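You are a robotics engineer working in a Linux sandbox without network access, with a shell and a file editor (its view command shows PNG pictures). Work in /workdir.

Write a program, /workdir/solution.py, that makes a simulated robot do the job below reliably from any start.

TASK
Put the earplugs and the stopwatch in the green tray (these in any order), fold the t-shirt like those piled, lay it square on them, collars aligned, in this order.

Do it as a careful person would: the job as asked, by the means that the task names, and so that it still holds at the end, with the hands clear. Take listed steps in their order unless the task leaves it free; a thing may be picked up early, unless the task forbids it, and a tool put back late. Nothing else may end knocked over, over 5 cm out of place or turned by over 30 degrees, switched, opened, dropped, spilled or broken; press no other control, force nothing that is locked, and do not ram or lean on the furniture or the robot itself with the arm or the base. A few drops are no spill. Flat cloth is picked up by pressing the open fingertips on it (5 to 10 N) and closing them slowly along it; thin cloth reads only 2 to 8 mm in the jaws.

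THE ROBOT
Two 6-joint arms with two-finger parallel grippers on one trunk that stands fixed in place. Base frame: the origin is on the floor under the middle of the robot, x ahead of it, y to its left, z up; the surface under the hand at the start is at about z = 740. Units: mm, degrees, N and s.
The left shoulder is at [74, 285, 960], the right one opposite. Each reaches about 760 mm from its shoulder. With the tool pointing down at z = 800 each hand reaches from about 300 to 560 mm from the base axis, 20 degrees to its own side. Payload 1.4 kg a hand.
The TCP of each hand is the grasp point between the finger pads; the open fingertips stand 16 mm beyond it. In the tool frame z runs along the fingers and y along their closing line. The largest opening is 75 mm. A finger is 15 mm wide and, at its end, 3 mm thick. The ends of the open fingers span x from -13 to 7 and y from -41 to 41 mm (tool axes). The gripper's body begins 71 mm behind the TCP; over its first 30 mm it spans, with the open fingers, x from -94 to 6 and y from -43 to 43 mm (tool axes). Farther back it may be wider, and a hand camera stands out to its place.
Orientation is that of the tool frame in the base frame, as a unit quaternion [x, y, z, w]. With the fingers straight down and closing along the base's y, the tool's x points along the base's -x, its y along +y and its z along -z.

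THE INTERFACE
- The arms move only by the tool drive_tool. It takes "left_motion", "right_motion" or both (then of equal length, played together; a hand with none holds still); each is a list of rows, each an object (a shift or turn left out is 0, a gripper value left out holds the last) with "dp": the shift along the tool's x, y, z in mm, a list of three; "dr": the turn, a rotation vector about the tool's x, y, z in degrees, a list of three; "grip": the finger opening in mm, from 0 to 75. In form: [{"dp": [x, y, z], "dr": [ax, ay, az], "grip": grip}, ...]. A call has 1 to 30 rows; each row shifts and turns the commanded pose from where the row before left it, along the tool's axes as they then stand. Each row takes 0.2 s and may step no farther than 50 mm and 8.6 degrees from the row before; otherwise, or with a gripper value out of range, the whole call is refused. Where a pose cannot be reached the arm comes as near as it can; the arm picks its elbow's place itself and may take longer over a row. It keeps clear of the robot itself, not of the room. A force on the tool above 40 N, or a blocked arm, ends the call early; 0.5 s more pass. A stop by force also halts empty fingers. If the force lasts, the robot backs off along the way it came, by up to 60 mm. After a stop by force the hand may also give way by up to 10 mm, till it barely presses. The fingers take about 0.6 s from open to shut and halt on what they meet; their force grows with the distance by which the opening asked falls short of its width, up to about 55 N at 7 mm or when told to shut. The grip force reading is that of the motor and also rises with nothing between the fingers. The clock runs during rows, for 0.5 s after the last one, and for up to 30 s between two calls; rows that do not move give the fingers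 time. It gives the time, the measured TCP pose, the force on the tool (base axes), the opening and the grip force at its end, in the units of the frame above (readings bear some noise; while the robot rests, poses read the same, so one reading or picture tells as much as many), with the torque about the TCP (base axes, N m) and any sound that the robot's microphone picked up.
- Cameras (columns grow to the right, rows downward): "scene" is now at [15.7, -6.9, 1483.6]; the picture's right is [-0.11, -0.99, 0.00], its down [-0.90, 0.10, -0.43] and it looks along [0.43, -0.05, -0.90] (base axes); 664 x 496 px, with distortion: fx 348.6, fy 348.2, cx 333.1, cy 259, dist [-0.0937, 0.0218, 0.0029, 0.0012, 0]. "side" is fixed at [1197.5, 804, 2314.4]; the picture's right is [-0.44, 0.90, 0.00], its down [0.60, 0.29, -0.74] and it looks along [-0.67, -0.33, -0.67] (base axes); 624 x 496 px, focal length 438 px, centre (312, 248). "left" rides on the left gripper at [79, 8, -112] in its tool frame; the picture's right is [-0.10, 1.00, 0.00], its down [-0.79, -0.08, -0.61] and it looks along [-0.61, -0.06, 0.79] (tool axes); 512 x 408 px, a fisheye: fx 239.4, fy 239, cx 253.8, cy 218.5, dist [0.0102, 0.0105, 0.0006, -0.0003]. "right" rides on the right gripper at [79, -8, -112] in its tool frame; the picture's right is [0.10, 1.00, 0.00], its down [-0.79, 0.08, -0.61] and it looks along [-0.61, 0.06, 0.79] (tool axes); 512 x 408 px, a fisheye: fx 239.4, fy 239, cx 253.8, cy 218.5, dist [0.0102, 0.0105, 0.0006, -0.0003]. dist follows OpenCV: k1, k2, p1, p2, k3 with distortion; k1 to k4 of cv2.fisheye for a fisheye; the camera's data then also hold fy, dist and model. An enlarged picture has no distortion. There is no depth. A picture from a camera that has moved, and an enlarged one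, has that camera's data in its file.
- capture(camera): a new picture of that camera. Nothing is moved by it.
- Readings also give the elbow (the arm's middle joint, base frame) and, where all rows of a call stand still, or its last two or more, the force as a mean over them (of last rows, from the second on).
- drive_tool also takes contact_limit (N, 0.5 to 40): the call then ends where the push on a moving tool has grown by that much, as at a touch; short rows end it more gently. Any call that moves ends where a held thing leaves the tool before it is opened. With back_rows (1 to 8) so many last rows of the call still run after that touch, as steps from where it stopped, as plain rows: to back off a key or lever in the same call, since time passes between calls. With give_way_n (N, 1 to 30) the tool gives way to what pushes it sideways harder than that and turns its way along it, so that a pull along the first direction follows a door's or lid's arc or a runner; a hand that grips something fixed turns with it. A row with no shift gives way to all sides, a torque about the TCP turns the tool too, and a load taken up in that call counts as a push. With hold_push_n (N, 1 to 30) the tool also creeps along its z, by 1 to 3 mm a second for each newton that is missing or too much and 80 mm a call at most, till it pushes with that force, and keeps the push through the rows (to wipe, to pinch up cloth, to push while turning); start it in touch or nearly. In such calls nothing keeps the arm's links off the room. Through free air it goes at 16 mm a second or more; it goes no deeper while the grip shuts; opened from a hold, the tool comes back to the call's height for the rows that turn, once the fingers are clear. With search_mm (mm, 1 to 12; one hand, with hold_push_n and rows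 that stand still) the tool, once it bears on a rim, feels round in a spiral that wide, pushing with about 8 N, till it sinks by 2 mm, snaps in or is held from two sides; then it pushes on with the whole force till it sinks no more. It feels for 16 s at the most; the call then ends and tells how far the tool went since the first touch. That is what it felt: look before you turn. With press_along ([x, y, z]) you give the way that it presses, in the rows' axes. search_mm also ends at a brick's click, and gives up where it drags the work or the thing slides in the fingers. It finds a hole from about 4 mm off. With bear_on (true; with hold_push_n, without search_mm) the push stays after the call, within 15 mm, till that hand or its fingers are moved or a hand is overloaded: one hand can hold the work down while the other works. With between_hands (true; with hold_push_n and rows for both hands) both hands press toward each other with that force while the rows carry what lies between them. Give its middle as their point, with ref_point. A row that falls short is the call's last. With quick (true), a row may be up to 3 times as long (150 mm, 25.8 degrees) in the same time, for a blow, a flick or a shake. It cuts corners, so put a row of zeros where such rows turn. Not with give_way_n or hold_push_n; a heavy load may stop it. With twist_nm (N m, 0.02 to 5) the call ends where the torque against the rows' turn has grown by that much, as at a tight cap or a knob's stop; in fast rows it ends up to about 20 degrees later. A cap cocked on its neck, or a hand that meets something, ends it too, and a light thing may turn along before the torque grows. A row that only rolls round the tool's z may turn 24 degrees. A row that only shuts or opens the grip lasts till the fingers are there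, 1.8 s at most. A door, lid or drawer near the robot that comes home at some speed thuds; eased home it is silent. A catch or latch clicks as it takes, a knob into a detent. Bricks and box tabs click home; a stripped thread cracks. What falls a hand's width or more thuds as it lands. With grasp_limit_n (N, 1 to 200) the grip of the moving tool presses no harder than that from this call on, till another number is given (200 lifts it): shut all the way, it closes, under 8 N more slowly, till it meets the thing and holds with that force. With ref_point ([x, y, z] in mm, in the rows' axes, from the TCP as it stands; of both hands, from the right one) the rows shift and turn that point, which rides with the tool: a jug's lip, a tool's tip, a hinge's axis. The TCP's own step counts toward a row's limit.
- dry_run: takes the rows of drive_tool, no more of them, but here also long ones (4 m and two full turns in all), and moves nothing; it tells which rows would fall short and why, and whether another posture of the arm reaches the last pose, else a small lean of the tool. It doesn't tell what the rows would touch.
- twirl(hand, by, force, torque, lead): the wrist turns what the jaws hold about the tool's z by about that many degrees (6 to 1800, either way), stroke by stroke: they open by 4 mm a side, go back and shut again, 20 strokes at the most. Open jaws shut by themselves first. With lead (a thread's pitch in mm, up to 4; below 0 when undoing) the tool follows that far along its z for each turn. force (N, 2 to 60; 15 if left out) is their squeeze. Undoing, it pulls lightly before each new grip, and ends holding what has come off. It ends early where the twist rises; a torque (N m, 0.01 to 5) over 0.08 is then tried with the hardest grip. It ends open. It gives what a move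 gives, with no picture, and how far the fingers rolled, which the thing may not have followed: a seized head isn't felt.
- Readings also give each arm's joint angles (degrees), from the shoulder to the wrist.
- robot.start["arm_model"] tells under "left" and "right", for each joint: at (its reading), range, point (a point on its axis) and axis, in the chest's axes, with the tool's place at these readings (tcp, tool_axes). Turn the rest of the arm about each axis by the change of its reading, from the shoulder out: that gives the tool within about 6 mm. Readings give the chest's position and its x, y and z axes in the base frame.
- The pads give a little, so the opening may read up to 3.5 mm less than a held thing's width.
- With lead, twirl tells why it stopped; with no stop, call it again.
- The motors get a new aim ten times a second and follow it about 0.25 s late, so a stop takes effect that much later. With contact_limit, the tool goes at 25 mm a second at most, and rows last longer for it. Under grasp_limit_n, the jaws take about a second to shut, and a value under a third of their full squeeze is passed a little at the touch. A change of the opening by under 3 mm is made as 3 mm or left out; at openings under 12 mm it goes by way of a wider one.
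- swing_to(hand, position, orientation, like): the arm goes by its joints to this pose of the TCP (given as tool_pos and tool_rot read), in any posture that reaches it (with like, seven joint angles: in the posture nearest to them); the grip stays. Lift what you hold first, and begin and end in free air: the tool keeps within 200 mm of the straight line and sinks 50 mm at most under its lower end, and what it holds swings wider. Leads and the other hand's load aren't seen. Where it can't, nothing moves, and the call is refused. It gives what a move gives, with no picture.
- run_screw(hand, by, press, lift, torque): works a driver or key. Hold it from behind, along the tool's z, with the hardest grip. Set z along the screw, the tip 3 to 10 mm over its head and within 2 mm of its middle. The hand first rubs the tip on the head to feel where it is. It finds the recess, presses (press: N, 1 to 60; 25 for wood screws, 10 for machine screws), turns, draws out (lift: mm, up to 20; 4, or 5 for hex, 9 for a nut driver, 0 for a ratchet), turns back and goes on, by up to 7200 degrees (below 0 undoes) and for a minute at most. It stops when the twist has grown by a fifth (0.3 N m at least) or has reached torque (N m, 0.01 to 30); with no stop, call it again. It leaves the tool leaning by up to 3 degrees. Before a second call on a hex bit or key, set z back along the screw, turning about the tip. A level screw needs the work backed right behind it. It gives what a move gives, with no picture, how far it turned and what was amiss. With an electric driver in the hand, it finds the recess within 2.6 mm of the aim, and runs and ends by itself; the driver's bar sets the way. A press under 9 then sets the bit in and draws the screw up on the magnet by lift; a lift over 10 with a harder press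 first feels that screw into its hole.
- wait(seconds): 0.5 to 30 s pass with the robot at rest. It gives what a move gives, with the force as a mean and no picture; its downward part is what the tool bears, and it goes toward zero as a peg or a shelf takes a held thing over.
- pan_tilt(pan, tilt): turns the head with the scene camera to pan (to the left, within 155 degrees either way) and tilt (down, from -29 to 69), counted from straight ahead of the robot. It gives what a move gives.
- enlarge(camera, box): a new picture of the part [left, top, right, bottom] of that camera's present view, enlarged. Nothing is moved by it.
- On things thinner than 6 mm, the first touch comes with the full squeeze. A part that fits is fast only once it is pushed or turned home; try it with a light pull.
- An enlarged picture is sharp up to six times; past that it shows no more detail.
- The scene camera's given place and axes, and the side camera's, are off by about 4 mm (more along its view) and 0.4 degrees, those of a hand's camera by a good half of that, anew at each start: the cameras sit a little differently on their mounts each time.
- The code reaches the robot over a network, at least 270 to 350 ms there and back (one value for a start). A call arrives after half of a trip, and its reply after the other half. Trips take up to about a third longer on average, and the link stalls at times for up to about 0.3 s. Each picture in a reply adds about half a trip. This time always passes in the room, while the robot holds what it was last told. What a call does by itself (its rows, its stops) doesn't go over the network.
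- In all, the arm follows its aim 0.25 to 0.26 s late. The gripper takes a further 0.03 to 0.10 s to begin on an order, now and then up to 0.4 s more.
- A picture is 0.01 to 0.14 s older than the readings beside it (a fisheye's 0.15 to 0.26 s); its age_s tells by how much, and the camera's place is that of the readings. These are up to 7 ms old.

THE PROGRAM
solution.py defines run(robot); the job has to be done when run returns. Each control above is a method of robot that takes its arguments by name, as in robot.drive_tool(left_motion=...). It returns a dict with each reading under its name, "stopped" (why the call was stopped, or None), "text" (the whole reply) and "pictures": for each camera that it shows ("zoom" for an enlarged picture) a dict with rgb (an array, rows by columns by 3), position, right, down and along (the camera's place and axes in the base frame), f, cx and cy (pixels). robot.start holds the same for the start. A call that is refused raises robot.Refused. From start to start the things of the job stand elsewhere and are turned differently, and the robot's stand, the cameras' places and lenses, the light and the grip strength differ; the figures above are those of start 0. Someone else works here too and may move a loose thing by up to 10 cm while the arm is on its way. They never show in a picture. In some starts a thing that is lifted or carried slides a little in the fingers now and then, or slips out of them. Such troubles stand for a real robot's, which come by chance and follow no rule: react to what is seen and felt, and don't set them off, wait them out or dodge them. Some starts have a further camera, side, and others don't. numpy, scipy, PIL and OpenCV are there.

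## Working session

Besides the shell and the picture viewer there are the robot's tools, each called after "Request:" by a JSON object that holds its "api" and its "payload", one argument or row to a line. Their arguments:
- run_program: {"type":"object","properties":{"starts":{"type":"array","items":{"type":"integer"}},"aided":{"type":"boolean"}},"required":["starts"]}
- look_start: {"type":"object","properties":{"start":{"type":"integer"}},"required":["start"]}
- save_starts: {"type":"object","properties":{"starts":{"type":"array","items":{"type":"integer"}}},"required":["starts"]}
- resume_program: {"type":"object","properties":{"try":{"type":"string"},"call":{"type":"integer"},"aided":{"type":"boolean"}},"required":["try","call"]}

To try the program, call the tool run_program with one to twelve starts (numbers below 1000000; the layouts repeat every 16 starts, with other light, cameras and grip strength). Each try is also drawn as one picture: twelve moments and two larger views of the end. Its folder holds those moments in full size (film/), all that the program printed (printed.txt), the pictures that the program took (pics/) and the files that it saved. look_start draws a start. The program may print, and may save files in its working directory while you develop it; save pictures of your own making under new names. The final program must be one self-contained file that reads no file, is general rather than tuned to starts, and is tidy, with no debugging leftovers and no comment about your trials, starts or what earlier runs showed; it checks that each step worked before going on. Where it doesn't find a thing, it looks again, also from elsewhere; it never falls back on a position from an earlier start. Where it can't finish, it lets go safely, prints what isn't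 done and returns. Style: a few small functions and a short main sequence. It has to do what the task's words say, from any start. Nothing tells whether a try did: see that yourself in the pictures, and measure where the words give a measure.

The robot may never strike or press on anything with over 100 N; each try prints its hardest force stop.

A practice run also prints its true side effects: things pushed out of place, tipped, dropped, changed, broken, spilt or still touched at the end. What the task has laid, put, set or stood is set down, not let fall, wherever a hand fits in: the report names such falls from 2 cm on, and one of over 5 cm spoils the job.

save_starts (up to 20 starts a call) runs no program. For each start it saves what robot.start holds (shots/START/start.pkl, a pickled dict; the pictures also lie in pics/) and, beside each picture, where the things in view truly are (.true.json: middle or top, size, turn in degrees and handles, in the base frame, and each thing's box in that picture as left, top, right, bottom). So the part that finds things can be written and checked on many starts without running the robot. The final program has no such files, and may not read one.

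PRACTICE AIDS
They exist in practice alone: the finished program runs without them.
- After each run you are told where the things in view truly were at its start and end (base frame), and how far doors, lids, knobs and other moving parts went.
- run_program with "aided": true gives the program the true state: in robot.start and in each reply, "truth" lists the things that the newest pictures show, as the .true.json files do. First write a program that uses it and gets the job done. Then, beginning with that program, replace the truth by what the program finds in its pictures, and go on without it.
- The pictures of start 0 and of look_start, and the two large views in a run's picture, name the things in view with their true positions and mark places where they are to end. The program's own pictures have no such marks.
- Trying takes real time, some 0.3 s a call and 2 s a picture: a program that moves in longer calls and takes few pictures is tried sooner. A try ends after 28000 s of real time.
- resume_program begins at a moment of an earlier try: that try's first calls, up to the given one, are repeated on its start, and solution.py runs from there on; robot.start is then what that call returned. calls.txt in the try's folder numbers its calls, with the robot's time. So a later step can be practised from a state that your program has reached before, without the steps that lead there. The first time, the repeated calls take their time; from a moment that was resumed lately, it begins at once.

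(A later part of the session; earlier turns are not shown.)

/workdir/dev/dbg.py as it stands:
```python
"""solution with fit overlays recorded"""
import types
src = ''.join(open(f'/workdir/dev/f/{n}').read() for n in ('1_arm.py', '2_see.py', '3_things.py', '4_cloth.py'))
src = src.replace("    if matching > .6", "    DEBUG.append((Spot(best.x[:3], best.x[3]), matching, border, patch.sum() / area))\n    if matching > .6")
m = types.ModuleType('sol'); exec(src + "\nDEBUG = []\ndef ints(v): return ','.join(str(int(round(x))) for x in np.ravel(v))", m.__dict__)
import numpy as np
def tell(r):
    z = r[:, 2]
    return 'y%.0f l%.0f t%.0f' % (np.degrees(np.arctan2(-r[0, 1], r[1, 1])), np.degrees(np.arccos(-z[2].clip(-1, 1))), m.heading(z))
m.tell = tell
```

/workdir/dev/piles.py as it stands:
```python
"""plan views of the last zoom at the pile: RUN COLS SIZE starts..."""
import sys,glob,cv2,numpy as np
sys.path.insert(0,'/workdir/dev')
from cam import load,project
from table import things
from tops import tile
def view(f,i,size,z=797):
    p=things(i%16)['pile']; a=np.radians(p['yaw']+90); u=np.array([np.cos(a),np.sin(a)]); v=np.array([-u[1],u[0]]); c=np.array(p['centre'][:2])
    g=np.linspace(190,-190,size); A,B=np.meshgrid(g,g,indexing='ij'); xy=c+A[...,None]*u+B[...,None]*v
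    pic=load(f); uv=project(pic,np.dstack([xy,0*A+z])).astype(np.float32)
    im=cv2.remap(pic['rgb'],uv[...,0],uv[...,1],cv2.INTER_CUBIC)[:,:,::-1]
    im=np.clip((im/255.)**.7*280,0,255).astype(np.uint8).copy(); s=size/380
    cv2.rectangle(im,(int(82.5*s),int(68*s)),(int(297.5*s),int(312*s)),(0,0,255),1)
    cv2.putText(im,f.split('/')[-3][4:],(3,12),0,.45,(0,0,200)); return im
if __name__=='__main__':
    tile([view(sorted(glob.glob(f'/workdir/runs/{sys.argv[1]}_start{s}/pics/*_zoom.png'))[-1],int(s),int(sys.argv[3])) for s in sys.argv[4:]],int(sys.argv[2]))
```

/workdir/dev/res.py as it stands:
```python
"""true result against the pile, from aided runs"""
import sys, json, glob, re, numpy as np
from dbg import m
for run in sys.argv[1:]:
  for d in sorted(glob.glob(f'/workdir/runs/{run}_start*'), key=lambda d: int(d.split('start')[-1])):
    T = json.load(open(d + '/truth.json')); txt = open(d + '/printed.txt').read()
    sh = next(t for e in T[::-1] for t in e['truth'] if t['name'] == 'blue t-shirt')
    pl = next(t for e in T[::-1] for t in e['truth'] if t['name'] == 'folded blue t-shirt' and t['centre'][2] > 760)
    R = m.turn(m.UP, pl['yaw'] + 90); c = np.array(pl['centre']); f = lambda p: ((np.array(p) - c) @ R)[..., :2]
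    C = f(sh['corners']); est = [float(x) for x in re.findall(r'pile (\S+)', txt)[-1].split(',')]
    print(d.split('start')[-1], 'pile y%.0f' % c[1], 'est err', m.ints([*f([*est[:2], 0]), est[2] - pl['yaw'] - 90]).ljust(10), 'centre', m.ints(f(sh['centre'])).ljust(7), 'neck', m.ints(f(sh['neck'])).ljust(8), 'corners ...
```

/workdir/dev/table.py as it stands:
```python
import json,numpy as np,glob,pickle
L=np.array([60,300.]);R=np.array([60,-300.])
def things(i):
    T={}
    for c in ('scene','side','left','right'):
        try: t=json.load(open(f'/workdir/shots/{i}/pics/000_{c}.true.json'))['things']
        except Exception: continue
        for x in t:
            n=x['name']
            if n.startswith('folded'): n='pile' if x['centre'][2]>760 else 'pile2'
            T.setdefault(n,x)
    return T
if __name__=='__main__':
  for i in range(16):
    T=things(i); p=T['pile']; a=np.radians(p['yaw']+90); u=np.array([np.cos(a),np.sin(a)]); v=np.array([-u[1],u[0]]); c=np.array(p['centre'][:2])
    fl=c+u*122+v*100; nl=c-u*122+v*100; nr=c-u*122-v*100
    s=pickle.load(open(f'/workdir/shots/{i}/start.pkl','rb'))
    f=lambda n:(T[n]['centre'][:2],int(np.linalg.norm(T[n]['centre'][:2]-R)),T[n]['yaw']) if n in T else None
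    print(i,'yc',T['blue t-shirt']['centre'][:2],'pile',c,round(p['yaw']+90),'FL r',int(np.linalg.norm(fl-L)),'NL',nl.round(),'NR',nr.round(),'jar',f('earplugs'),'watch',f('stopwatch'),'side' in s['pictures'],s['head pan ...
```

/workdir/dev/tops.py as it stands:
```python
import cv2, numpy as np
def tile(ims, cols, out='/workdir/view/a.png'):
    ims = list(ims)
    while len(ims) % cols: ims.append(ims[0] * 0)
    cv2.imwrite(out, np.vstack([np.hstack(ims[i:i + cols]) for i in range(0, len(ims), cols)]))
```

Request:
{"api": "run_program", "payload": {
  "starts": [75,90,78,80,81,82,84,85,87,89,92,93],
  "aided": true
}}

```text
start 75: the program ran to its end; ended at 371 s after 177 calls; force stops 0; side effects: none; picture: runs/031_start75/film.png
truly, at the start (base frame, mm): earplugs middle [555.0, -331.0, 762.0], turned -1.0 degrees; odds tray top [555.0, 470.0, 744.0], turned 0.0 degrees; stopwatch middle [561.0, -462.0, 750.0], turned 17.0 degrees; blue t-shirt middle [494.0, 80.0, 742.0], its own corners (two of the hem, then the upper outer ends) [[241.0, -111.0, 742.0], [228.0, 253.0, 742.0], [611.0, 359.0, 743.0], [630.0, -190.0, 743.0]], the middle of its top edge [718.0, 88.0, 742.0], 100% lying open; folded blue t-shirt middle [347.0, -315.0, 771.0], turned -96.0 degrees; folded blue t-shirt middle [356.0, -328.0, 750.0], turned -98.0 degrees
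truly, at the end (base frame, mm): earplugs middle [520.0, 476.0, 766.0], turned 0.0 degrees; odds tray top [555.0, 470.0, 744.0], turned 0.0 degrees; stopwatch middle [592.0, 471.0, 754.0], turned 87.0 degrees; blue t-shirt middle [349.0, -328.0, 796.0], its own corners (two of the hem, then the upper outer ends) [[454.0, -254.0, 788.0], [432.0, -419.0, 787.0], [391.0, -290.0, 793.0], [394.0, -331.0, 786.0]], the middle of its top edge [464.0, -341.0, 786.0], 26% lying open; plug-on coil middle [212.0, -860.0, 753.0], turned -90.0 degrees; plug-on coil middle [212.0, -915.0, 753.0], turned -82.0 degrees; green tray middle [555.0, 470.0, 757.0], turned 0.0 degrees; folded blue t-shirt middle [347.0, -314.0, 771.0], turned -95.0 degrees; folded blue t-shirt middle [356.0, -328.0, 750.0], turned -98.0 degrees; plug-on coil middle [212.0, -973.0, 753.0], turned -96.0 degrees; plug-on coil middle [212.0, -1028.0, 753.0], turned -86.0 degrees
pile 348,-310,-5,201 see 3,4,-4 see 2,-6,1 | r earp 555,-327 64,50>0,50 gap 48.4 off 1,-1,0 put 300,312,740 off 0,3,-1 F 5
see -2,-5,2 see -1,0,1 | l earp 288,319 -4,8>-20,8 gap 48.4 off -4,0,0 put 517,472,743 off 0,1,15 F 15
see -1,-13,-9/-74 see 3,-2,1/-73 | r stop 560,-456 -56,48>0,48 gap 49.1 off 1,2,2 put 300,312,740 off 2,2,1 F 5
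see 2,-5,-1/68 see 0,0,0/67 | l stop 289,321 64,26>-20,26 gap 49.1 off -2,0,2 put 592,471,745 off 0,-2,1 F 7
near 3.1 2.7 sleeve 3.9 sleeve 4.3 strip 685,94,199 collar 3.9 3.9 
packet 413,94,-175,243,222 _round 3.9 
packet 332,111,-9,235,224 pile 348,-310,-5,201  9.0 9.4 0,2,-1 4,10,-2 
packet 348,-324,-3,231,215

start 90: the program ran to its end; ended at 353 s after 166 calls; force stops 0; side effects: none; picture: runs/031_start90/film.png
truly, at the start (base frame, mm): earplugs middle [759.0, -222.0, 762.0], turned 80.0 degrees; odds tray top [505.0, 470.0, 744.0], turned 0.0 degrees; stopwatch middle [518.0, -434.0, 750.0], turned -42.0 degrees; blue t-shirt middle [444.0, 80.0, 742.0], its own corners (two of the hem, then the upper outer ends) [[191.0, -111.0, 742.0], [178.0, 253.0, 742.0], [561.0, 359.0, 743.0], [580.0, -190.0, 743.0]], the middle of its top edge [668.0, 88.0, 742.0], 100% lying open; folded blue t-shirt middle [302.0, -283.0, 771.0], turned -91.0 degrees; folded blue t-shirt middle [311.0, -292.0, 750.0], turned -93.0 degrees; plug-on coil middle [162.0, -860.0, 753.0], turned -90.0 degrees
truly, at the end (base frame, mm): earplugs middle [462.0, 468.0, 766.0], turned 147.0 degrees; odds tray top [505.0, 470.0, 744.0], turned 0.0 degrees; stopwatch middle [537.0, 472.0, 754.0], turned -91.0 degrees; blue t-shirt middle [298.0, -283.0, 795.0], its own corners (two of the hem, then the upper outer ends) [[392.0, -207.0, 791.0], [385.0, -368.0, 788.0], [332.0, -260.0, 798.0], [306.0, -281.0, 788.0]], the middle of its top edge [417.0, -266.0, 784.0], 27% lying open; plug-on coil middle [162.0, -860.0, 753.0], turned -90.0 degrees; green tray middle [505.0, 470.0, 757.0], turned 0.0 degrees; plug-on coil middle [162.0, -915.0, 753.0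], turned -82.0 degrees; folded blue t-shirt middle [302.0, -282.0, 771.0], turned -90.0 degrees; folded blue t-shirt middle [311.0, -291.0, 750.0], turned -93.0 degrees; plug-on coil middle [162.0, -973.0, 753.0], turned -96.0 degrees
pile 302,-283,0,199 see 3,4,1/47 see 2,-2,-1/47 | r stop 516,-433 64,46>0,46 gap 49.8 off 0,-1,0 put 274,302,740 off 1,4,3 F 5
see 1,11,-2/72 see -2,3,1/72 | l stop 274,292 72,12>-20,12 gap 49.4 off 0,-1,1 put 542,477,747 off -1,1,-2 F 6
see 11,1,-3 see 0,-3,1 | r earp 755,-223 0,58>0,58 gap 48.6 off -1,1,1 put 274,302,740 off 3,3,2 F 6
see 0,9,0 see -1,2,-1 | l earp 276,294 0,0>-20,0 gap 48.2 off -2,-1,-1 put 462,473,742 off 1,2,2 F 10
sleeve 3.0 sleeve 3.0 strip 676,98,193 collar 3.8 3.7 
packet 400,111,-180,239,215 _round 4.5 
packet 350,134,-4,228,214 pile 302,-283,0,199  9.1 8.5 2,-2,-5 0,-3,-3 
packet 305,-287,1,226,198

start 78: the program ran to its end; ended at 359 s after 165 calls; force stops 0; side effects: none; picture: runs/031_start78/film.png
truly, at the start (base frame, mm): earplugs middle [535.0, -560.0, 762.0], turned 6.0 degrees; odds tray top [505.0, 320.0, 744.0], turned 0.0 degrees; stopwatch middle [537.0, -395.0, 750.0], turned -138.0 degrees; blue t-shirt middle [444.0, -70.0, 742.0], its own corners (two of the hem, then the upper outer ends) [[191.0, -261.0, 742.0], [178.0, 103.0, 742.0], [561.0, 209.0, 743.0], [580.0, -340.0, 743.0]], the middle of its top edge [668.0, -62.0, 742.0], 100% lying open; folded blue t-shirt middle [300.0, -392.0, 771.0], turned -90.0 degrees; folded blue t-shirt middle [309.0, -401.0, 750.0], turned -93.0 degrees; green tray middle [505.0, 320.0, 757.0], turned 0.0 degrees
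truly, at the end (base frame, mm): earplugs middle [458.0, 320.0, 766.0], turned 138.0 degrees; odds tray top [505.0, 320.0, 744.0], turned 0.0 degrees; stopwatch middle [534.0, 321.0, 754.0], turned 93.0 degrees; blue t-shirt middle [304.0, -384.0, 794.0], its own corners (two of the hem, then the upper outer ends) [[397.0, -279.0, 779.0], [409.0, -453.0, 786.0], [354.0, -372.0, 788.0], [311.0, -375.0, 786.0]], the middle of its top edge [425.0, -398.0, 777.0], 30% lying open; folded blue t-shirt middle [300.0, -391.0, 771.0], turned -90.0 degrees; folded blue t-shirt middle [310.0, -399.0, 750.0], turned -92.0 degrees; green tray middle [505.0, 320.0, 757.0], turned 0.0 degrees
pile 298,-392,1,204 see 8,-20,0 see -5,0,2 | r earp 534,-558 0,24>0,24 gap 47.5 off 3,0,2 put 272,159,740 off -3,-5,2 F 11
see 11,-9,-1 see -1,1,-1 | l earp 271,133 0,4>-4,4 gap 47.0 off -3,1,-2 put 462,320,741 off -2,-1,-3 F 6
see 10,-11,2/-49 see -3,0,-1/-50 | r stop 533,-392 -36,12>0,12 gap 50.2 off -1,-1,0 put 272,159,740 off -2,-3,4 F 10
see 10,-17,0/62 see -1,0,0/61 | l stop 274,137 -80,4>-4,4 gap 50.0 off -2,2,0 put 539,321,742 off -3,0,-3 F 7
sleeve 4.0 sleeve 3.2 strip 678,-65,214 collar 3.1 4.0 
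packet 402,-101,-178,242,242 _round 4.1 
packet 357,-29,-14,233,244 pile 298,-392,1,204  8.5 8.5 -6,4,0 -6,-2,1 
packet 304,-392,3,236,229

start 80: the program ran to its end; ended at 357 s after 167 calls; force stops 0; side effects: none; picture: runs/031_start80/film.png
truly, at the start (base frame, mm): earplugs middle [576.0, -532.0, 762.0], turned -110.0 degrees; odds tray top [505.0, 320.0, 744.0], turned 0.0 degrees; stopwatch middle [500.0, -392.0, 750.0], turned 13.0 degrees; blue t-shirt middle [444.0, -70.0, 742.0], its own corners (two of the hem, then the upper outer ends) [[191.0, -261.0, 742.0], [178.0, 103.0, 742.0], [561.0, 209.0, 743.0], [580.0, -340.0, 743.0]], the middle of its top edge [668.0, -62.0, 742.0], 100% lying open; folded blue t-shirt middle [303.0, -453.0, 771.0], turned -89.0 degrees; folded blue t-shirt middle [312.0, -460.0, 750.0], turned -91.0 degrees; green tray middle [505.0, 320.0, 757.0], turned 0.0 degrees
truly, at the end (base frame, mm): earplugs middle [462.0, 318.0, 766.0], turned 18.0 degrees; odds tray top [505.0, 320.0, 744.0], turned 0.0 degrees; stopwatch middle [538.0, 318.0, 754.0], turned -91.0 degrees; blue t-shirt middle [306.0, -453.0, 796.0], its own corners (two of the hem, then the upper outer ends) [[392.0, -358.0, 787.0], [406.0, -508.0, 787.0], [342.0, -422.0, 800.0], [336.0, -439.0, 786.0]], the middle of its top edge [421.0, -452.0, 785.0], 27% lying open; folded blue t-shirt middle [303.0, -447.0, 771.0], turned -85.0 degrees; folded blue t-shirt middle [317.0, -451.0, 750.0], turned -88.0 degrees; green tray middle [505.0, 320.0, 757.0], turned 0.0 degrees; plug-on coil middle [162.0, -1010.0, 753.0], turned -90.0 degrees
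pile 304,-452,1,206 see 3,-6,-2/-78 see -2,-1,-1/-78 | r stop 500,-392 -64,14>0,14 gap 49.6 off -2,0,1 put 274,161,740 off -3,1,4 F 10
see -4,-15,1/63 see -2,0,0/63 | l stop 278,146 -80,8>-4,8 gap 50.0 off -4,1,1 put 543,318,743 off 0,-1,1 F 8
see 5,-9,-1 see -2,0,0 | r earp 577,-532 0,28>0,28 gap 47.3 off -6,1,-5 put 274,159,740 off -1,0,3 F 8
see 2,-18,-2 see -6,2,0 | l earp 276,143 0,2>-4,2 gap 47.6 off 0,-1,0 put 466,318,742 off -1,-1,-3 F 8
sleeve 4.2 sleeve 4.1 strip 685,-60,200 collar 3.6 4.1 
packet 420,-106,-179,240,227 _round 3.7 
packet 351,-42,-12,232,223 pile 304,-452,1,206  8.3 8.2 -7,8,-1 2,-3,-3 
packet 306,-460,8,233,214

start 81: the program ran to its end; ended at 373 s after 177 calls; force stops 0; side effects: none; picture: runs/031_start81/film.png
truly, at the start (base frame, mm): earplugs middle [564.0, -327.0, 762.0], turned 26.0 degrees; odds tray top [505.0, 470.0, 744.0], turned 0.0 degrees; stopwatch middle [549.0, -232.0, 750.0], turned 89.0 degrees; blue t-shirt middle [444.0, 80.0, 742.0], its own corners (two of the hem, then the upper outer ends) [[191.0, -111.0, 742.0], [178.0, 253.0, 742.0], [561.0, 359.0, 743.0], [580.0, -190.0, 743.0]], the middle of its top edge [668.0, 88.0, 742.0], 100% lying open; folded blue t-shirt middle [321.0, -303.0, 771.0], turned -97.0 degrees; folded blue t-shirt middle [329.0, -318.0, 750.0], turned -99.0 degrees; green tray middle [505.0, 470.0, 757.0], turned 0.0 degrees; plug-on coil middle [162.0, -860.0, 753.0], turned -90.0 degrees
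truly, at the end (base frame, mm): earplugs middle [463.0, 474.0, 766.0], turned 143.0 degrees; odds tray top [505.0, 470.0, 744.0], turned 0.0 degrees; stopwatch middle [545.0, 476.0, 754.0], turned 91.0 degrees; blue t-shirt middle [322.0, -312.0, 795.0], its own corners (two of the hem, then the upper outer ends) [[441.0, -237.0, 787.0], [408.0, -402.0, 791.0], [373.0, -284.0, 802.0], [337.0, -309.0, 791.0]], the middle of its top edge [433.0, -322.0, 789.0], 27% lying open; green tray middle [505.0, 470.0, 757.0], turned 0.0 degrees; plug-on coil middle [162.0, -860.0, 753.0], turned -90.0 degrees; plug-on coil middle [162.0, -915.0, 753.0], turned -82.0 degrees; folded blue t-shirt middle [321.0, -302.0, 771.0], turned -96.0 degrees; folded blue t-shirt middle [330.0, -317.0, 750.0], turned -99.0 degrees; plug-on coil middle [162.0, -973.0, 753.0], turned -96.0 degrees
pile 326,-306,-7,203 see -1,3,-1 see -1,1,0 | r earp 570,-331 -48,46>0,48 gap 48.8 off 0,-1,1 put 275,314,740 off 3,8,9 F 6
see 0,-3,1 see -2,-1,-2 | l earp 285,321 0,2>-24,2 gap 48.0 off -4,0,0 put 467,481,741 off 0,-2,0 F 7
see -3,4,-1/-3 see -1,1,0/-3 | r stop 555,-234 -12,32>0,42 gap 49.9 off -2,0,-1 put 275,314,740 off 3,8,14 F 8
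see 2,-6,2/71 see -4,-2,-1/71 | l stop 289,318 68,16>-20,16 gap 49.9 off -3,1,1 put 544,480,745 off 0,3,1 F 5
sleeve 3.5 sleeve 3.5 near 3.9 3.5 strip 664,114,204 collar 2.7 2.7 
packet 384,89,-177,237,225 _round 3.9 
packet 348,109,-11,235,224 pile 326,-306,-7,203  8.2 9.4 3,8,3 1,0,-1 
packet 327,-316,-6,237,216

start 82: the program ran to its end; ended at 384 s after 175 calls; force stops 0; side effects: none; picture: runs/031_start82/film.png
truly, at the start (base frame, mm): earplugs middle [679.0, -493.0, 762.0], turned -138.0 degrees; odds tray top [505.0, 320.0, 744.0], turned 0.0 degrees; stopwatch middle [545.0, -482.0, 750.0], turned -63.0 degrees; blue t-shirt middle [444.0, -70.0, 742.0], its own corners (two of the hem, then the upper outer ends) [[191.0, -261.0, 742.0], [178.0, 103.0, 742.0], [561.0, 209.0, 743.0], [580.0, -340.0, 743.0]], the middle of its top edge [668.0, -62.0, 742.0], 100% lying open; folded blue t-shirt middle [316.0, -426.0, 771.0], turned -98.0 degrees; folded blue t-shirt middle [325.0, -442.0, 750.0], turned -101.0 degrees; green tray middle [505.0, 320.0, 757.0], turned 0.0 degrees
truly, at the end (base frame, mm): earplugs middle [465.0, 318.0, 766.0], turned -19.0 degrees; stopwatch middle [537.0, 322.0, 754.0], turned 92.0 degrees; blue t-shirt middle [306.0, -422.0, 796.0], its own corners (two of the hem, then the upper outer ends) [[417.0, -365.0, 788.0], [390.0, -476.0, 787.0], [340.0, -394.0, 810.0], [309.0, -416.0, 790.0]], the middle of its top edge [425.0, -451.0, 783.0], 27% lying open; folded blue t-shirt middle [317.0, -425.0, 771.0], turned -98.0 degrees; folded blue t-shirt middle [325.0, -441.0, 750.0], turned -100.0 degrees; green tray middle [505.0, 320.0, 757.0], turned 0.0 degrees; plug-on coil middle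 [162.0, -1010.0, 753.0], turned -90.0 degrees
pile 313,-437,-8,207 see 9,3,0/27 see -4,0,0/27 | r stop 541,-494 48,20>0,20 gap 49.5 off -1,1,0 put 275,153,740 off 0,0,2 F 9
see 1,16,-3/65 see 2,-2,-1/66 | l stop 277,140 -80,6>0,6 gap 49.8 off -4,1,-1 put 537,321,740 off -2,1,1 F 6
see 7,4,2 see -1,4,0 | r earp 675,-505 0,50>0,50 gap 48.5 off -2,-1,-1 put 275,153,740 off 2,8,3 F 6
see -2,15,0 see 1,0,1 | l earp 279,147 0,4>-4,4 gap 48.0 off 0,0,-1 put 460,319,739 off -2,0,5 F 11
sleeve 2.5 [l2.0] corner 2.0 sleeve 2.8 strip 679,-74,196 [l2.5 r2.0] collar 2.5 2.0 end r 1.8 
packet 411,-115,-175,241,219 _round 8.0 
packet 316,-96,-23,232,214 pile 313,-437,-8,207  8.8 6.5 -4,-8,-2 2,-5,1 
packet 309,-442,-6,226,201

start 84: the program ran to its end; ended at 364 s after 164 calls; force stops 0; side effects: none; picture: runs/031_start84/film.png
truly, at the start (base frame, mm): earplugs middle [573.0, -492.0, 762.0], turned 88.0 degrees; odds tray top [505.0, 370.0, 744.0], turned 0.0 degrees; stopwatch middle [549.0, -407.0, 750.0], turned 6.0 degrees; blue t-shirt middle [444.0, -20.0, 742.0], its own corners (two of the hem, then the upper outer ends) [[191.0, -211.0, 742.0], [178.0, 153.0, 742.0], [561.0, 259.0, 743.0], [580.0, -290.0, 743.0]], the middle of its top edge [668.0, -12.0, 742.0], 100% lying open; folded blue t-shirt middle [306.0, -377.0, 771.0], turned -85.0 degrees; folded blue t-shirt middle [320.0, -381.0, 750.0], turned -87.0 degrees; plug-on coil middle [162.0, -960.0, 753.0], turned -90.0 degrees; green tray middle [505.0, 370.0, 757.0], turned 0.0 degrees
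truly, at the end (base frame, mm): earplugs middle [463.0, 371.0, 766.0], turned -166.0 degrees; odds tray top [505.0, 370.0, 744.0], turned 0.0 degrees; stopwatch middle [541.0, 369.0, 754.0], turned 90.0 degrees; blue t-shirt middle [303.0, -388.0, 795.0], its own corners (two of the hem, then the upper outer ends) [[400.0, -295.0, 787.0], [397.0, -466.0, 788.0], [343.0, -348.0, 801.0], [311.0, -368.0, 791.0]], the middle of its top edge [421.0, -380.0, 784.0], 27% lying open; folded blue t-shirt middle [306.0, -377.0, 771.0], turned -84.0 degrees; folded blue t-shirt middle [320.0, -380.0, 750.0], turned -87.0 degrees; green tray middle [505.0, 370.0, 757.0], turned 0.0 degrees; plug-on coil middle [162.0, -960.0, 753.0], turned -90.0 degrees; plug-on coil middle [162.0, -1015.0, 753.0], turned -82.0 degrees
pile 305,-372,5,203 see -6,1,-1 see 1,-1,-1 | r earp 572,-488 0,24>0,24 gap 48.5 off 2,0,2 put 274,212,740 off -1,3,3 F 7
see -1,-7,-1 see -1,1,0 | l earp 268,235 0,-2>-12,-2 gap 48.1 off -2,0,0 put 467,373,742 off -3,-1,0 F 8
see -2,-4,-7/-85 see 2,-3,0/-84 | r stop 547,-402 -72,24>0,24 gap 50.0 off 0,2,1 put 274,212,740 off 1,-1,-2 F 6
see 2,-4,-3/66 see 0,2,-1/67 | l stop 263,222 88,8>-8,8 gap 49.5 off -3,0,0 put 544,372,743 off -2,-1,-2 F 7
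sleeve 3.9 sleeve 3.9 strip 684,-4,195 collar 2.6 3.5 
packet 429,-28,-179,238,216 NOREG _round 3.9 
packet 336,-4,-18,230,217 pile 305,-372,5,203  8.4 8.2 -4,3,4 6,6,-2 
packet 305,-386,5,227,217

start 85: the program ran to its end; ended at 376 s after 176 calls; force stops 0; side effects: none; picture: runs/031_start85/film.png
truly, at the start (base frame, mm): earplugs middle [577.0, -360.0, 762.0], turned -34.0 degrees; odds tray top [555.0, 370.0, 744.0], turned 0.0 degrees; stopwatch middle [571.0, -466.0, 750.0], turned -107.0 degrees; blue t-shirt middle [494.0, -20.0, 742.0], its own corners (two of the hem, then the upper outer ends) [[241.0, -211.0, 742.0], [228.0, 153.0, 742.0], [611.0, 259.0, 743.0], [630.0, -290.0, 743.0]], the middle of its top edge [718.0, -12.0, 742.0], 100% lying open; folded blue t-shirt middle [360.0, -378.0, 771.0], turned -95.0 degrees; folded blue t-shirt middle [369.0, -391.0, 750.0], turned -98.0 degrees; green tray middle [555.0, 370.0, 757.0], turned 0.0 degrees; plug-on coil middle [212.0, -960.0, 753.0], turned -90.0 degrees
truly, at the end (base frame, mm): earplugs middle [515.0, 365.0, 766.0], turned 63.0 degrees; odds tray top [555.0, 370.0, 744.0], turned 0.0 degrees; stopwatch middle [581.0, 372.0, 754.0], turned -91.0 degrees; blue t-shirt middle [360.0, -375.0, 795.0], its own corners (two of the hem, then the upper outer ends) [[458.0, -300.0, 785.0], [431.0, -477.0, 788.0], [413.0, -339.0, 803.0], [388.0, -353.0, 788.0]], the middle of its top edge [484.0, -389.0, 778.0], 29% lying open; folded blue t-shirt middle [360.0, -377.0, 771.0], turned -95.0 degrees; folded blue t-shirt middle [369.0, -390.0, 750.0], turned -97.0 degrees; plug-on coil middle [212.0, -960.0, 753.0], turned -90.0 degrees; green tray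 middle [555.0, 370.0, 757.0], turned 0.0 degrees; plug-on coil middle [212.0, -1015.0, 753.0], turned -82.0 degrees
pile 360,-382,-4,203 see 6,-2,-2 see -1,1,1 | r earp 576,-363 0,24>0,24 gap 47.8 off 0,-1,0 put 293,201,740 off 0,0,4 F 8
see -4,24,1 see 3,-3,0 | l earp 287,180 0,2>-8,2 gap 48.3 off -4,0,1 put 511,364,745 off -3,0,0 F 8
see 2,-5,-2/-15 see 1,3,-1/-14 | r stop 571,-469 4,24>0,24 gap 50.0 off -1,-1,1 put 292,201,740 off 1,3,4 F 8
see 0,26,-4/62 see 4,-4,-1/62 | l stop 287,184 84,18>-8,18 gap 50.5 off 3,-1,1 put 589,369,741 off -5,1,-2 F 8
near 2.4 3.0 sleeve 3.8 sleeve 2.7 strip 682,-20,199 collar 4.1 3.0 
packet 419,-61,-172,248,231 _round 5.9 
packet 320,-40,-11,234,225 pile 360,-382,-5,203  8.6 10.0 -1,-14,-6 2,-3,-3 
packet 363,-388,-4,229,207

start 87: the program ran to its end; ended at 349 s after 165 calls; force stops 0; side effects: none; picture: runs/031_start87/film.png
truly, at the start (base frame, mm): earplugs middle [561.0, -399.0, 762.0], turned 136.0 degrees; odds tray top [505.0, 370.0, 744.0], turned 0.0 degrees; stopwatch middle [697.0, -322.0, 750.0], turned 90.0 degrees; blue t-shirt middle [444.0, -20.0, 742.0], its own corners (two of the hem, then the upper outer ends) [[191.0, -211.0, 742.0], [178.0, 153.0, 742.0], [561.0, 259.0, 743.0], [580.0, -290.0, 743.0]], the middle of its top edge [668.0, -12.0, 742.0], 100% lying open; folded blue t-shirt middle [303.0, -379.0, 771.0], turned -80.0 degrees; folded blue t-shirt middle [316.0, -377.0, 750.0], turned -82.0 degrees; green tray middle [505.0, 370.0, 757.0], turned 0.0 degrees
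truly, at the end (base frame, mm): earplugs middle [461.0, 372.0, 766.0], turned -115.0 degrees; odds tray top [505.0, 370.0, 744.0], turned 0.0 degrees; stopwatch middle [534.0, 374.0, 754.0], turned -91.0 degrees; blue t-shirt middle [302.0, -371.0, 797.0], its own corners (two of the hem, then the upper outer ends) [[395.0, -285.0, 788.0], [417.0, -433.0, 789.0], [328.0, -339.0, 803.0], [300.0, -353.0, 786.0]], the middle of its top edge [417.0, -352.0, 790.0], 26% lying open; folded blue t-shirt middle [303.0, -379.0, 771.0], turned -80.0 degrees; folded blue t-shirt middle [316.0, -377.0, 750.0], turned -82.0 degrees; green tray middle [505.0, 370.0, 757.0], turned 0.0 degrees; plug-on coil middle [162.0, -960.0, 753.0], turned -90.0 degrees
pile 309,-376,11,206 see 2,-11,0 see -3,-2,1 | r earp 566,-394 0,24>0,24 gap 48.1 off 0,2,0 put 272,212,740 off 0,-3,1 F 10
see -2,-4,-1 see 0,0,1 | l earp 284,194 0,6>-8,6 gap 47.8 off -4,0,-1 put 463,371,742 off -3,-1,1 F 10
see 1,-10,6/-0 see -1,-2,-2/0 | r stop 699,-315 4,46>0,46 gap 49.4 off 1,2,5 put 272,212,740 off 0,4,5 F 8
see -4,-4,-3/67 see 1,0,0/66 | l stop 286,204 -88,8>-8,8 gap 49.4 off -4,0,-1 put 539,373,744 off -2,-1,-2 F 7
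sleeve 3.4 sleeve 2.9 strip 681,-2,200 [l2.6 r2.1] collar 2.6 2.1 
packet 427,-36,-176,238,224 _round 6.5 
packet 320,-22,-29,231,226 pile 309,-376,11,206  8.6 8.8 1,2,-2 4,-4,-3 
packet 312,-380,11,237,197

start 89: the program ran to its end; ended at 378 s after 177 calls; force stops 0; side effects: none; picture: runs/031_start89/film.png
truly, at the start (base frame, mm): earplugs middle [708.0, -242.0, 762.0], turned -101.0 degrees; odds tray top [505.0, 470.0, 744.0], turned 0.0 degrees; stopwatch middle [533.0, -452.0, 750.0], turned 119.0 degrees; blue t-shirt middle [444.0, 80.0, 742.0], its own corners (two of the hem, then the upper outer ends) [[191.0, -111.0, 742.0], [178.0, 253.0, 742.0], [561.0, 359.0, 743.0], [580.0, -190.0, 743.0]], the middle of its top edge [668.0, 88.0, 742.0], 100% lying open; folded blue t-shirt middle [307.0, -261.0, 771.0], turned -84.0 degrees; folded blue t-shirt middle [321.0, -264.0, 750.0], turned -87.0 degrees; plug-on coil middle [162.0, -860.0, 753.0], turned -90.0 degrees
truly, at the end (base frame, mm): earplugs middle [472.0, 472.0, 766.0], turned -44.0 degrees; odds tray top [505.0, 470.0, 744.0], turned 0.0 degrees; stopwatch middle [537.0, 467.0, 754.0], turned 89.0 degrees; blue t-shirt middle [295.0, -258.0, 796.0], its own corners (two of the hem, then the upper outer ends) [[407.0, -203.0, 785.0], [408.0, -317.0, 787.0], [309.0, -215.0, 802.0], [284.0, -240.0, 787.0]], the middle of its top edge [413.0, -251.0, 788.0], 25% lying open; plug-on coil middle [162.0, -860.0, 753.0], turned -90.0 degrees; green tray middle [505.0, 470.0, 757.0], turned 0.0 degrees; plug-on coil middle [162.0, -915.0, 753.0], turned -82.0 degrees; folded blue t-shirt middle [307.0, -261.0, 771.0], turned -84.0 degrees; folded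 blue t-shirt middle [321.0, -264.0, 750.0], turned -87.0 degrees; plug-on coil middle [162.0, -973.0, 753.0], turned -96.0 degrees
pile 309,-254,6,201 see 2,-13,6/28 see 0,-1,-2/27 | r stop 534,-445 44,48>0,48 gap 49.5 off -2,-2,-1 put 274,314,740 off 4,6,10 F 6
see -15,-13,-5/74 see 7,6,-1/73 | l stop 289,307 72,14>-20,14 gap 50.2 off -3,0,1 put 541,463,739 off -2,-1,0 F 9
see 10,-4,6 see -4,-1,1 | r earp 709,-236 0,50>0,50 gap 48.0 off 0,1,1 put 274,314,740 off 2,5,7 F 7
see -16,-12,1 see 4,3,0 | l earp 287,303 0,0>-24,0 gap 48.4 off -3,-1,0 put 466,464,742 off -1,-1,4 F 9
sleeve 3.7 sleeve 4.0 near 4.0 4.0 strip 670,106,188 collar 3.3 2.9 
packet 401,81,-173,233,202 _round 4.2 
packet 335,93,-5,238,204 pile 309,-255,6,201  7.5 9.0 4,-1,1 2,-2,-5 
packet 306,-255,8,228,188

start 92: the program ran to its end; ended at 362 s after 167 calls; force stops 0; side effects: none; picture: runs/031_start92/film.png
truly, at the start (base frame, mm): earplugs middle [708.0, -354.0, 762.0], turned -62.0 degrees; odds tray top [505.0, 370.0, 744.0], turned 0.0 degrees; stopwatch middle [534.0, -364.0, 750.0], turned -90.0 degrees; blue t-shirt middle [444.0, -20.0, 742.0], its own corners (two of the hem, then the upper outer ends) [[191.0, -211.0, 742.0], [178.0, 153.0, 742.0], [561.0, 259.0, 743.0], [580.0, -290.0, 743.0]], the middle of its top edge [668.0, -12.0, 742.0], 100% lying open; folded blue t-shirt middle [297.0, -413.0, 771.0], turned -94.0 degrees; folded blue t-shirt middle [306.0, -425.0, 750.0], turned -96.0 degrees
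truly, at the end (base frame, mm): earplugs middle [462.0, 374.0, 766.0], turned 29.0 degrees; odds tray top [505.0, 370.0, 744.0], turned 0.0 degrees; stopwatch middle [533.0, 371.0, 754.0], turned 89.0 degrees; blue t-shirt middle [295.0, -409.0, 795.0], its own corners (two of the hem, then the upper outer ends) [[403.0, -338.0, 787.0], [380.0, -508.0, 790.0], [339.0, -382.0, 793.0], [340.0, -423.0, 786.0]], the middle of its top edge [415.0, -420.0, 782.0], 28% lying open; folded blue t-shirt middle [298.0, -411.0, 771.0], turned -93.0 degrees; folded blue t-shirt middle [306.0, -422.0, 750.0], turned -95.0 degrees; green tray middle [505.0, 370.0, 757.0], turned 0.0 degrees; plug-on coil middle [162.0, -960.0, 753.0], turned -90.0 degrees
pile 290,-407,-3,204 see 16,-9,-1/-0 see -3,-1,1/-0 | r stop 526,-356 8,26>0,26 gap 49.6 off 0,-1,0 put 274,218,740 off -2,3,6 F 8
see 2,-23,-4/70 see -2,1,-1/70 | l stop 270,215 -84,6>-8,6 gap 49.8 off -3,0,1 put 544,373,742 off -1,-1,-3 F 8
see 18,-11,2 see -1,-1,-1 | r earp 700,-346 0,52>0,52 gap 48.3 off -1,1,0 put 274,218,740 off 5,5,7 F 7
see 11,-18,-2 see -1,0,0 | l earp 272,216 4,0>-12,0 gap 48.1 off -1,0,1 put 468,374,742 off 0,-1,-2 F 10
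sleeve 4.0 sleeve 3.6 strip 687,8,207 collar 2.9 3.4 
packet 433,7,-176,243,229 _round 4.0 
packet 331,20,-22,230,229 pile 290,-407,-3,204  9.7 8.7 -8,10,7 -7,4,0 
packet 293,-415,-2,224,208

start 93: the program ran to its end; ended at 369 s after 168 calls; force stops 0; side effects: none; picture: runs/031_start93/film.png
truly, at the start (base frame, mm): earplugs middle [772.0, -371.0, 762.0], turned 26.0 degrees; odds tray top [505.0, 320.0, 744.0], turned 0.0 degrees; stopwatch middle [550.0, -468.0, 750.0], turned -4.0 degrees; blue t-shirt middle [444.0, -70.0, 742.0], its own corners (two of the hem, then the upper outer ends) [[191.0, -261.0, 742.0], [178.0, 103.0, 742.0], [561.0, 209.0, 743.0], [580.0, -340.0, 743.0]], the middle of its top edge [668.0, -62.0, 742.0], 100% lying open; folded blue t-shirt middle [327.0, -453.0, 771.0], turned -91.0 degrees; folded blue t-shirt middle [336.0, -462.0, 750.0], turned -94.0 degrees; green tray middle [505.0, 320.0, 757.0], turned 0.0 degrees
truly, at the end (base frame, mm): earplugs middle [468.0, 322.0, 766.0], turned 130.0 degrees; odds tray top [505.0, 320.0, 744.0], turned 0.0 degrees; stopwatch middle [539.0, 330.0, 754.0], turned -90.0 degrees; blue t-shirt middle [326.0, -452.0, 795.0], its own corners (two of the hem, then the upper outer ends) [[431.0, -363.0, 788.0], [426.0, -540.0, 789.0], [368.0, -418.0, 803.0], [339.0, -446.0, 789.0]], the middle of its top edge [438.0, -445.0, 790.0], 27% lying open; folded blue t-shirt middle [328.0, -449.0, 771.0], turned -90.0 degrees; folded blue t-shirt middle [337.0, -457.0, 750.0], turned -92.0 degrees; green tray middle [505.0, 320.0, 757.0], turned 0.0 degrees; plug-on coil middle [162.0, -1010.0, 753.0], turned -90.0 degrees
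pile 330,-449,-2,204 see -3,-7,-3/87 see 0,1,0/87 | r stop 551,-465 -72,30>0,30 gap 49.8 off -1,0,1 put 276,161,740 off -3,-2,0 F 8
see -3,-3,-2/61 see 0,0,1/62 | l stop 275,157 -84,8>-4,8 gap 49.3 off 0,-1,1 put 540,323,742 off -3,0,-2 F 7
see 3,-4,-2 see -2,-1,1 | r earp 774,-370 0,58>0,58 gap 49.0 off -2,0,-1 put 276,161,740 off 2,5,1 F 6
see -7,1,0 see -1,-1,0 | l earp 280,165 0,2>-4,2 gap 47.9 off -1,1,0 put 464,323,742 off 0,-1,1 F 8
sleeve 3.6 sleeve 3.6 strip 684,-64,201 collar 2.8 3.6 
packet 424,-95,180,228,220 _round 4.5 
packet 352,-50,-7,223,215 pile 330,-449,-1,204  9.5 8.7 3,0,0 8,4,-2 
packet 333,-457,1,229,208
```

```bash
cd /workdir/dev; python res.py 031; python piles.py 031 4 380 75 90 78 80 81 82 84 85 87 89 92 93
```

```text
75 pile y-314 est err 1,4,0      centre 3,-14   neck 119,-17  corners -96,82    -101,-119 115,-112  99,104    hem 101,69 94,-97 top 42.0
78 pile y-391 est err -2,-1,1    centre 4,7     neck 125,-7   corners 112,122   -103,113  -94,-110  109,-109  hem 97,112 109,-62 top 43.0
80 pile y-447 est err 1,-5,-4    centre 2,-6    neck 117,-15  corners 98,113    -110,80   -90,-120  97,-113   hem 96,81 97,-70 top 44.0
81 pile y-302 est err 5,-3,-1    centre 2,-10   neck 113,-8   corners -100,88   -112,-114 102,-115  113,93    hem 113,77 97,-90 top 40.0
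82 pile y-425 est err -2,-12,0   centre -11,1   neck 111,-11  corners -105,101  -117,-102 95,-107   98,102    hem 91,73 79,-40 top 42.0
84 pile y-377 est err 0,5,-1     centre -4,-11  neck 114,-15  corners 104,100   -105,92   -114,-111 98,-121   hem 102,72 81,-98 top 43.0
85 pile y-377 est err 0,-5,0     centre 0,2     neck 125,-1   corners -113,105  -107,-106 123,-99   106,110   hem 91,85 79,-93 top 42.0
87 pile y-379 est err 6,2,1      centre 0,8     neck 117,7    corners 102,111   -102,106  -104,-95  111,-87   hem 107,77 103,-73 top 46.0
89 pile y-261 est err 3,6,0      centre -12,4   neck 106,-1   corners 83,112    -114,95   -117,-99  96,-90    hem 106,47 95,-66 top 44.0
90 pile y-282 est err 0,-1,0     centre -4,-1   neck 115,16   corners 102,105   -111,94   -111,-107 113,-89   hem 90,75 83,-86 top 42.0
92 pile y-411 est err -8,4,0     centre -3,2    neck 117,-3   corners -104,107  -112,-103 103,-96   104,116   hem 101,78 87,-93 top 43.0
93 pile y-449 est err 2,0,-1     centre -2,-3   neck 110,4    corners 103,110   -110,93   -99,-115  95,-113   hem 103,86 98,-91 top 40.0
```

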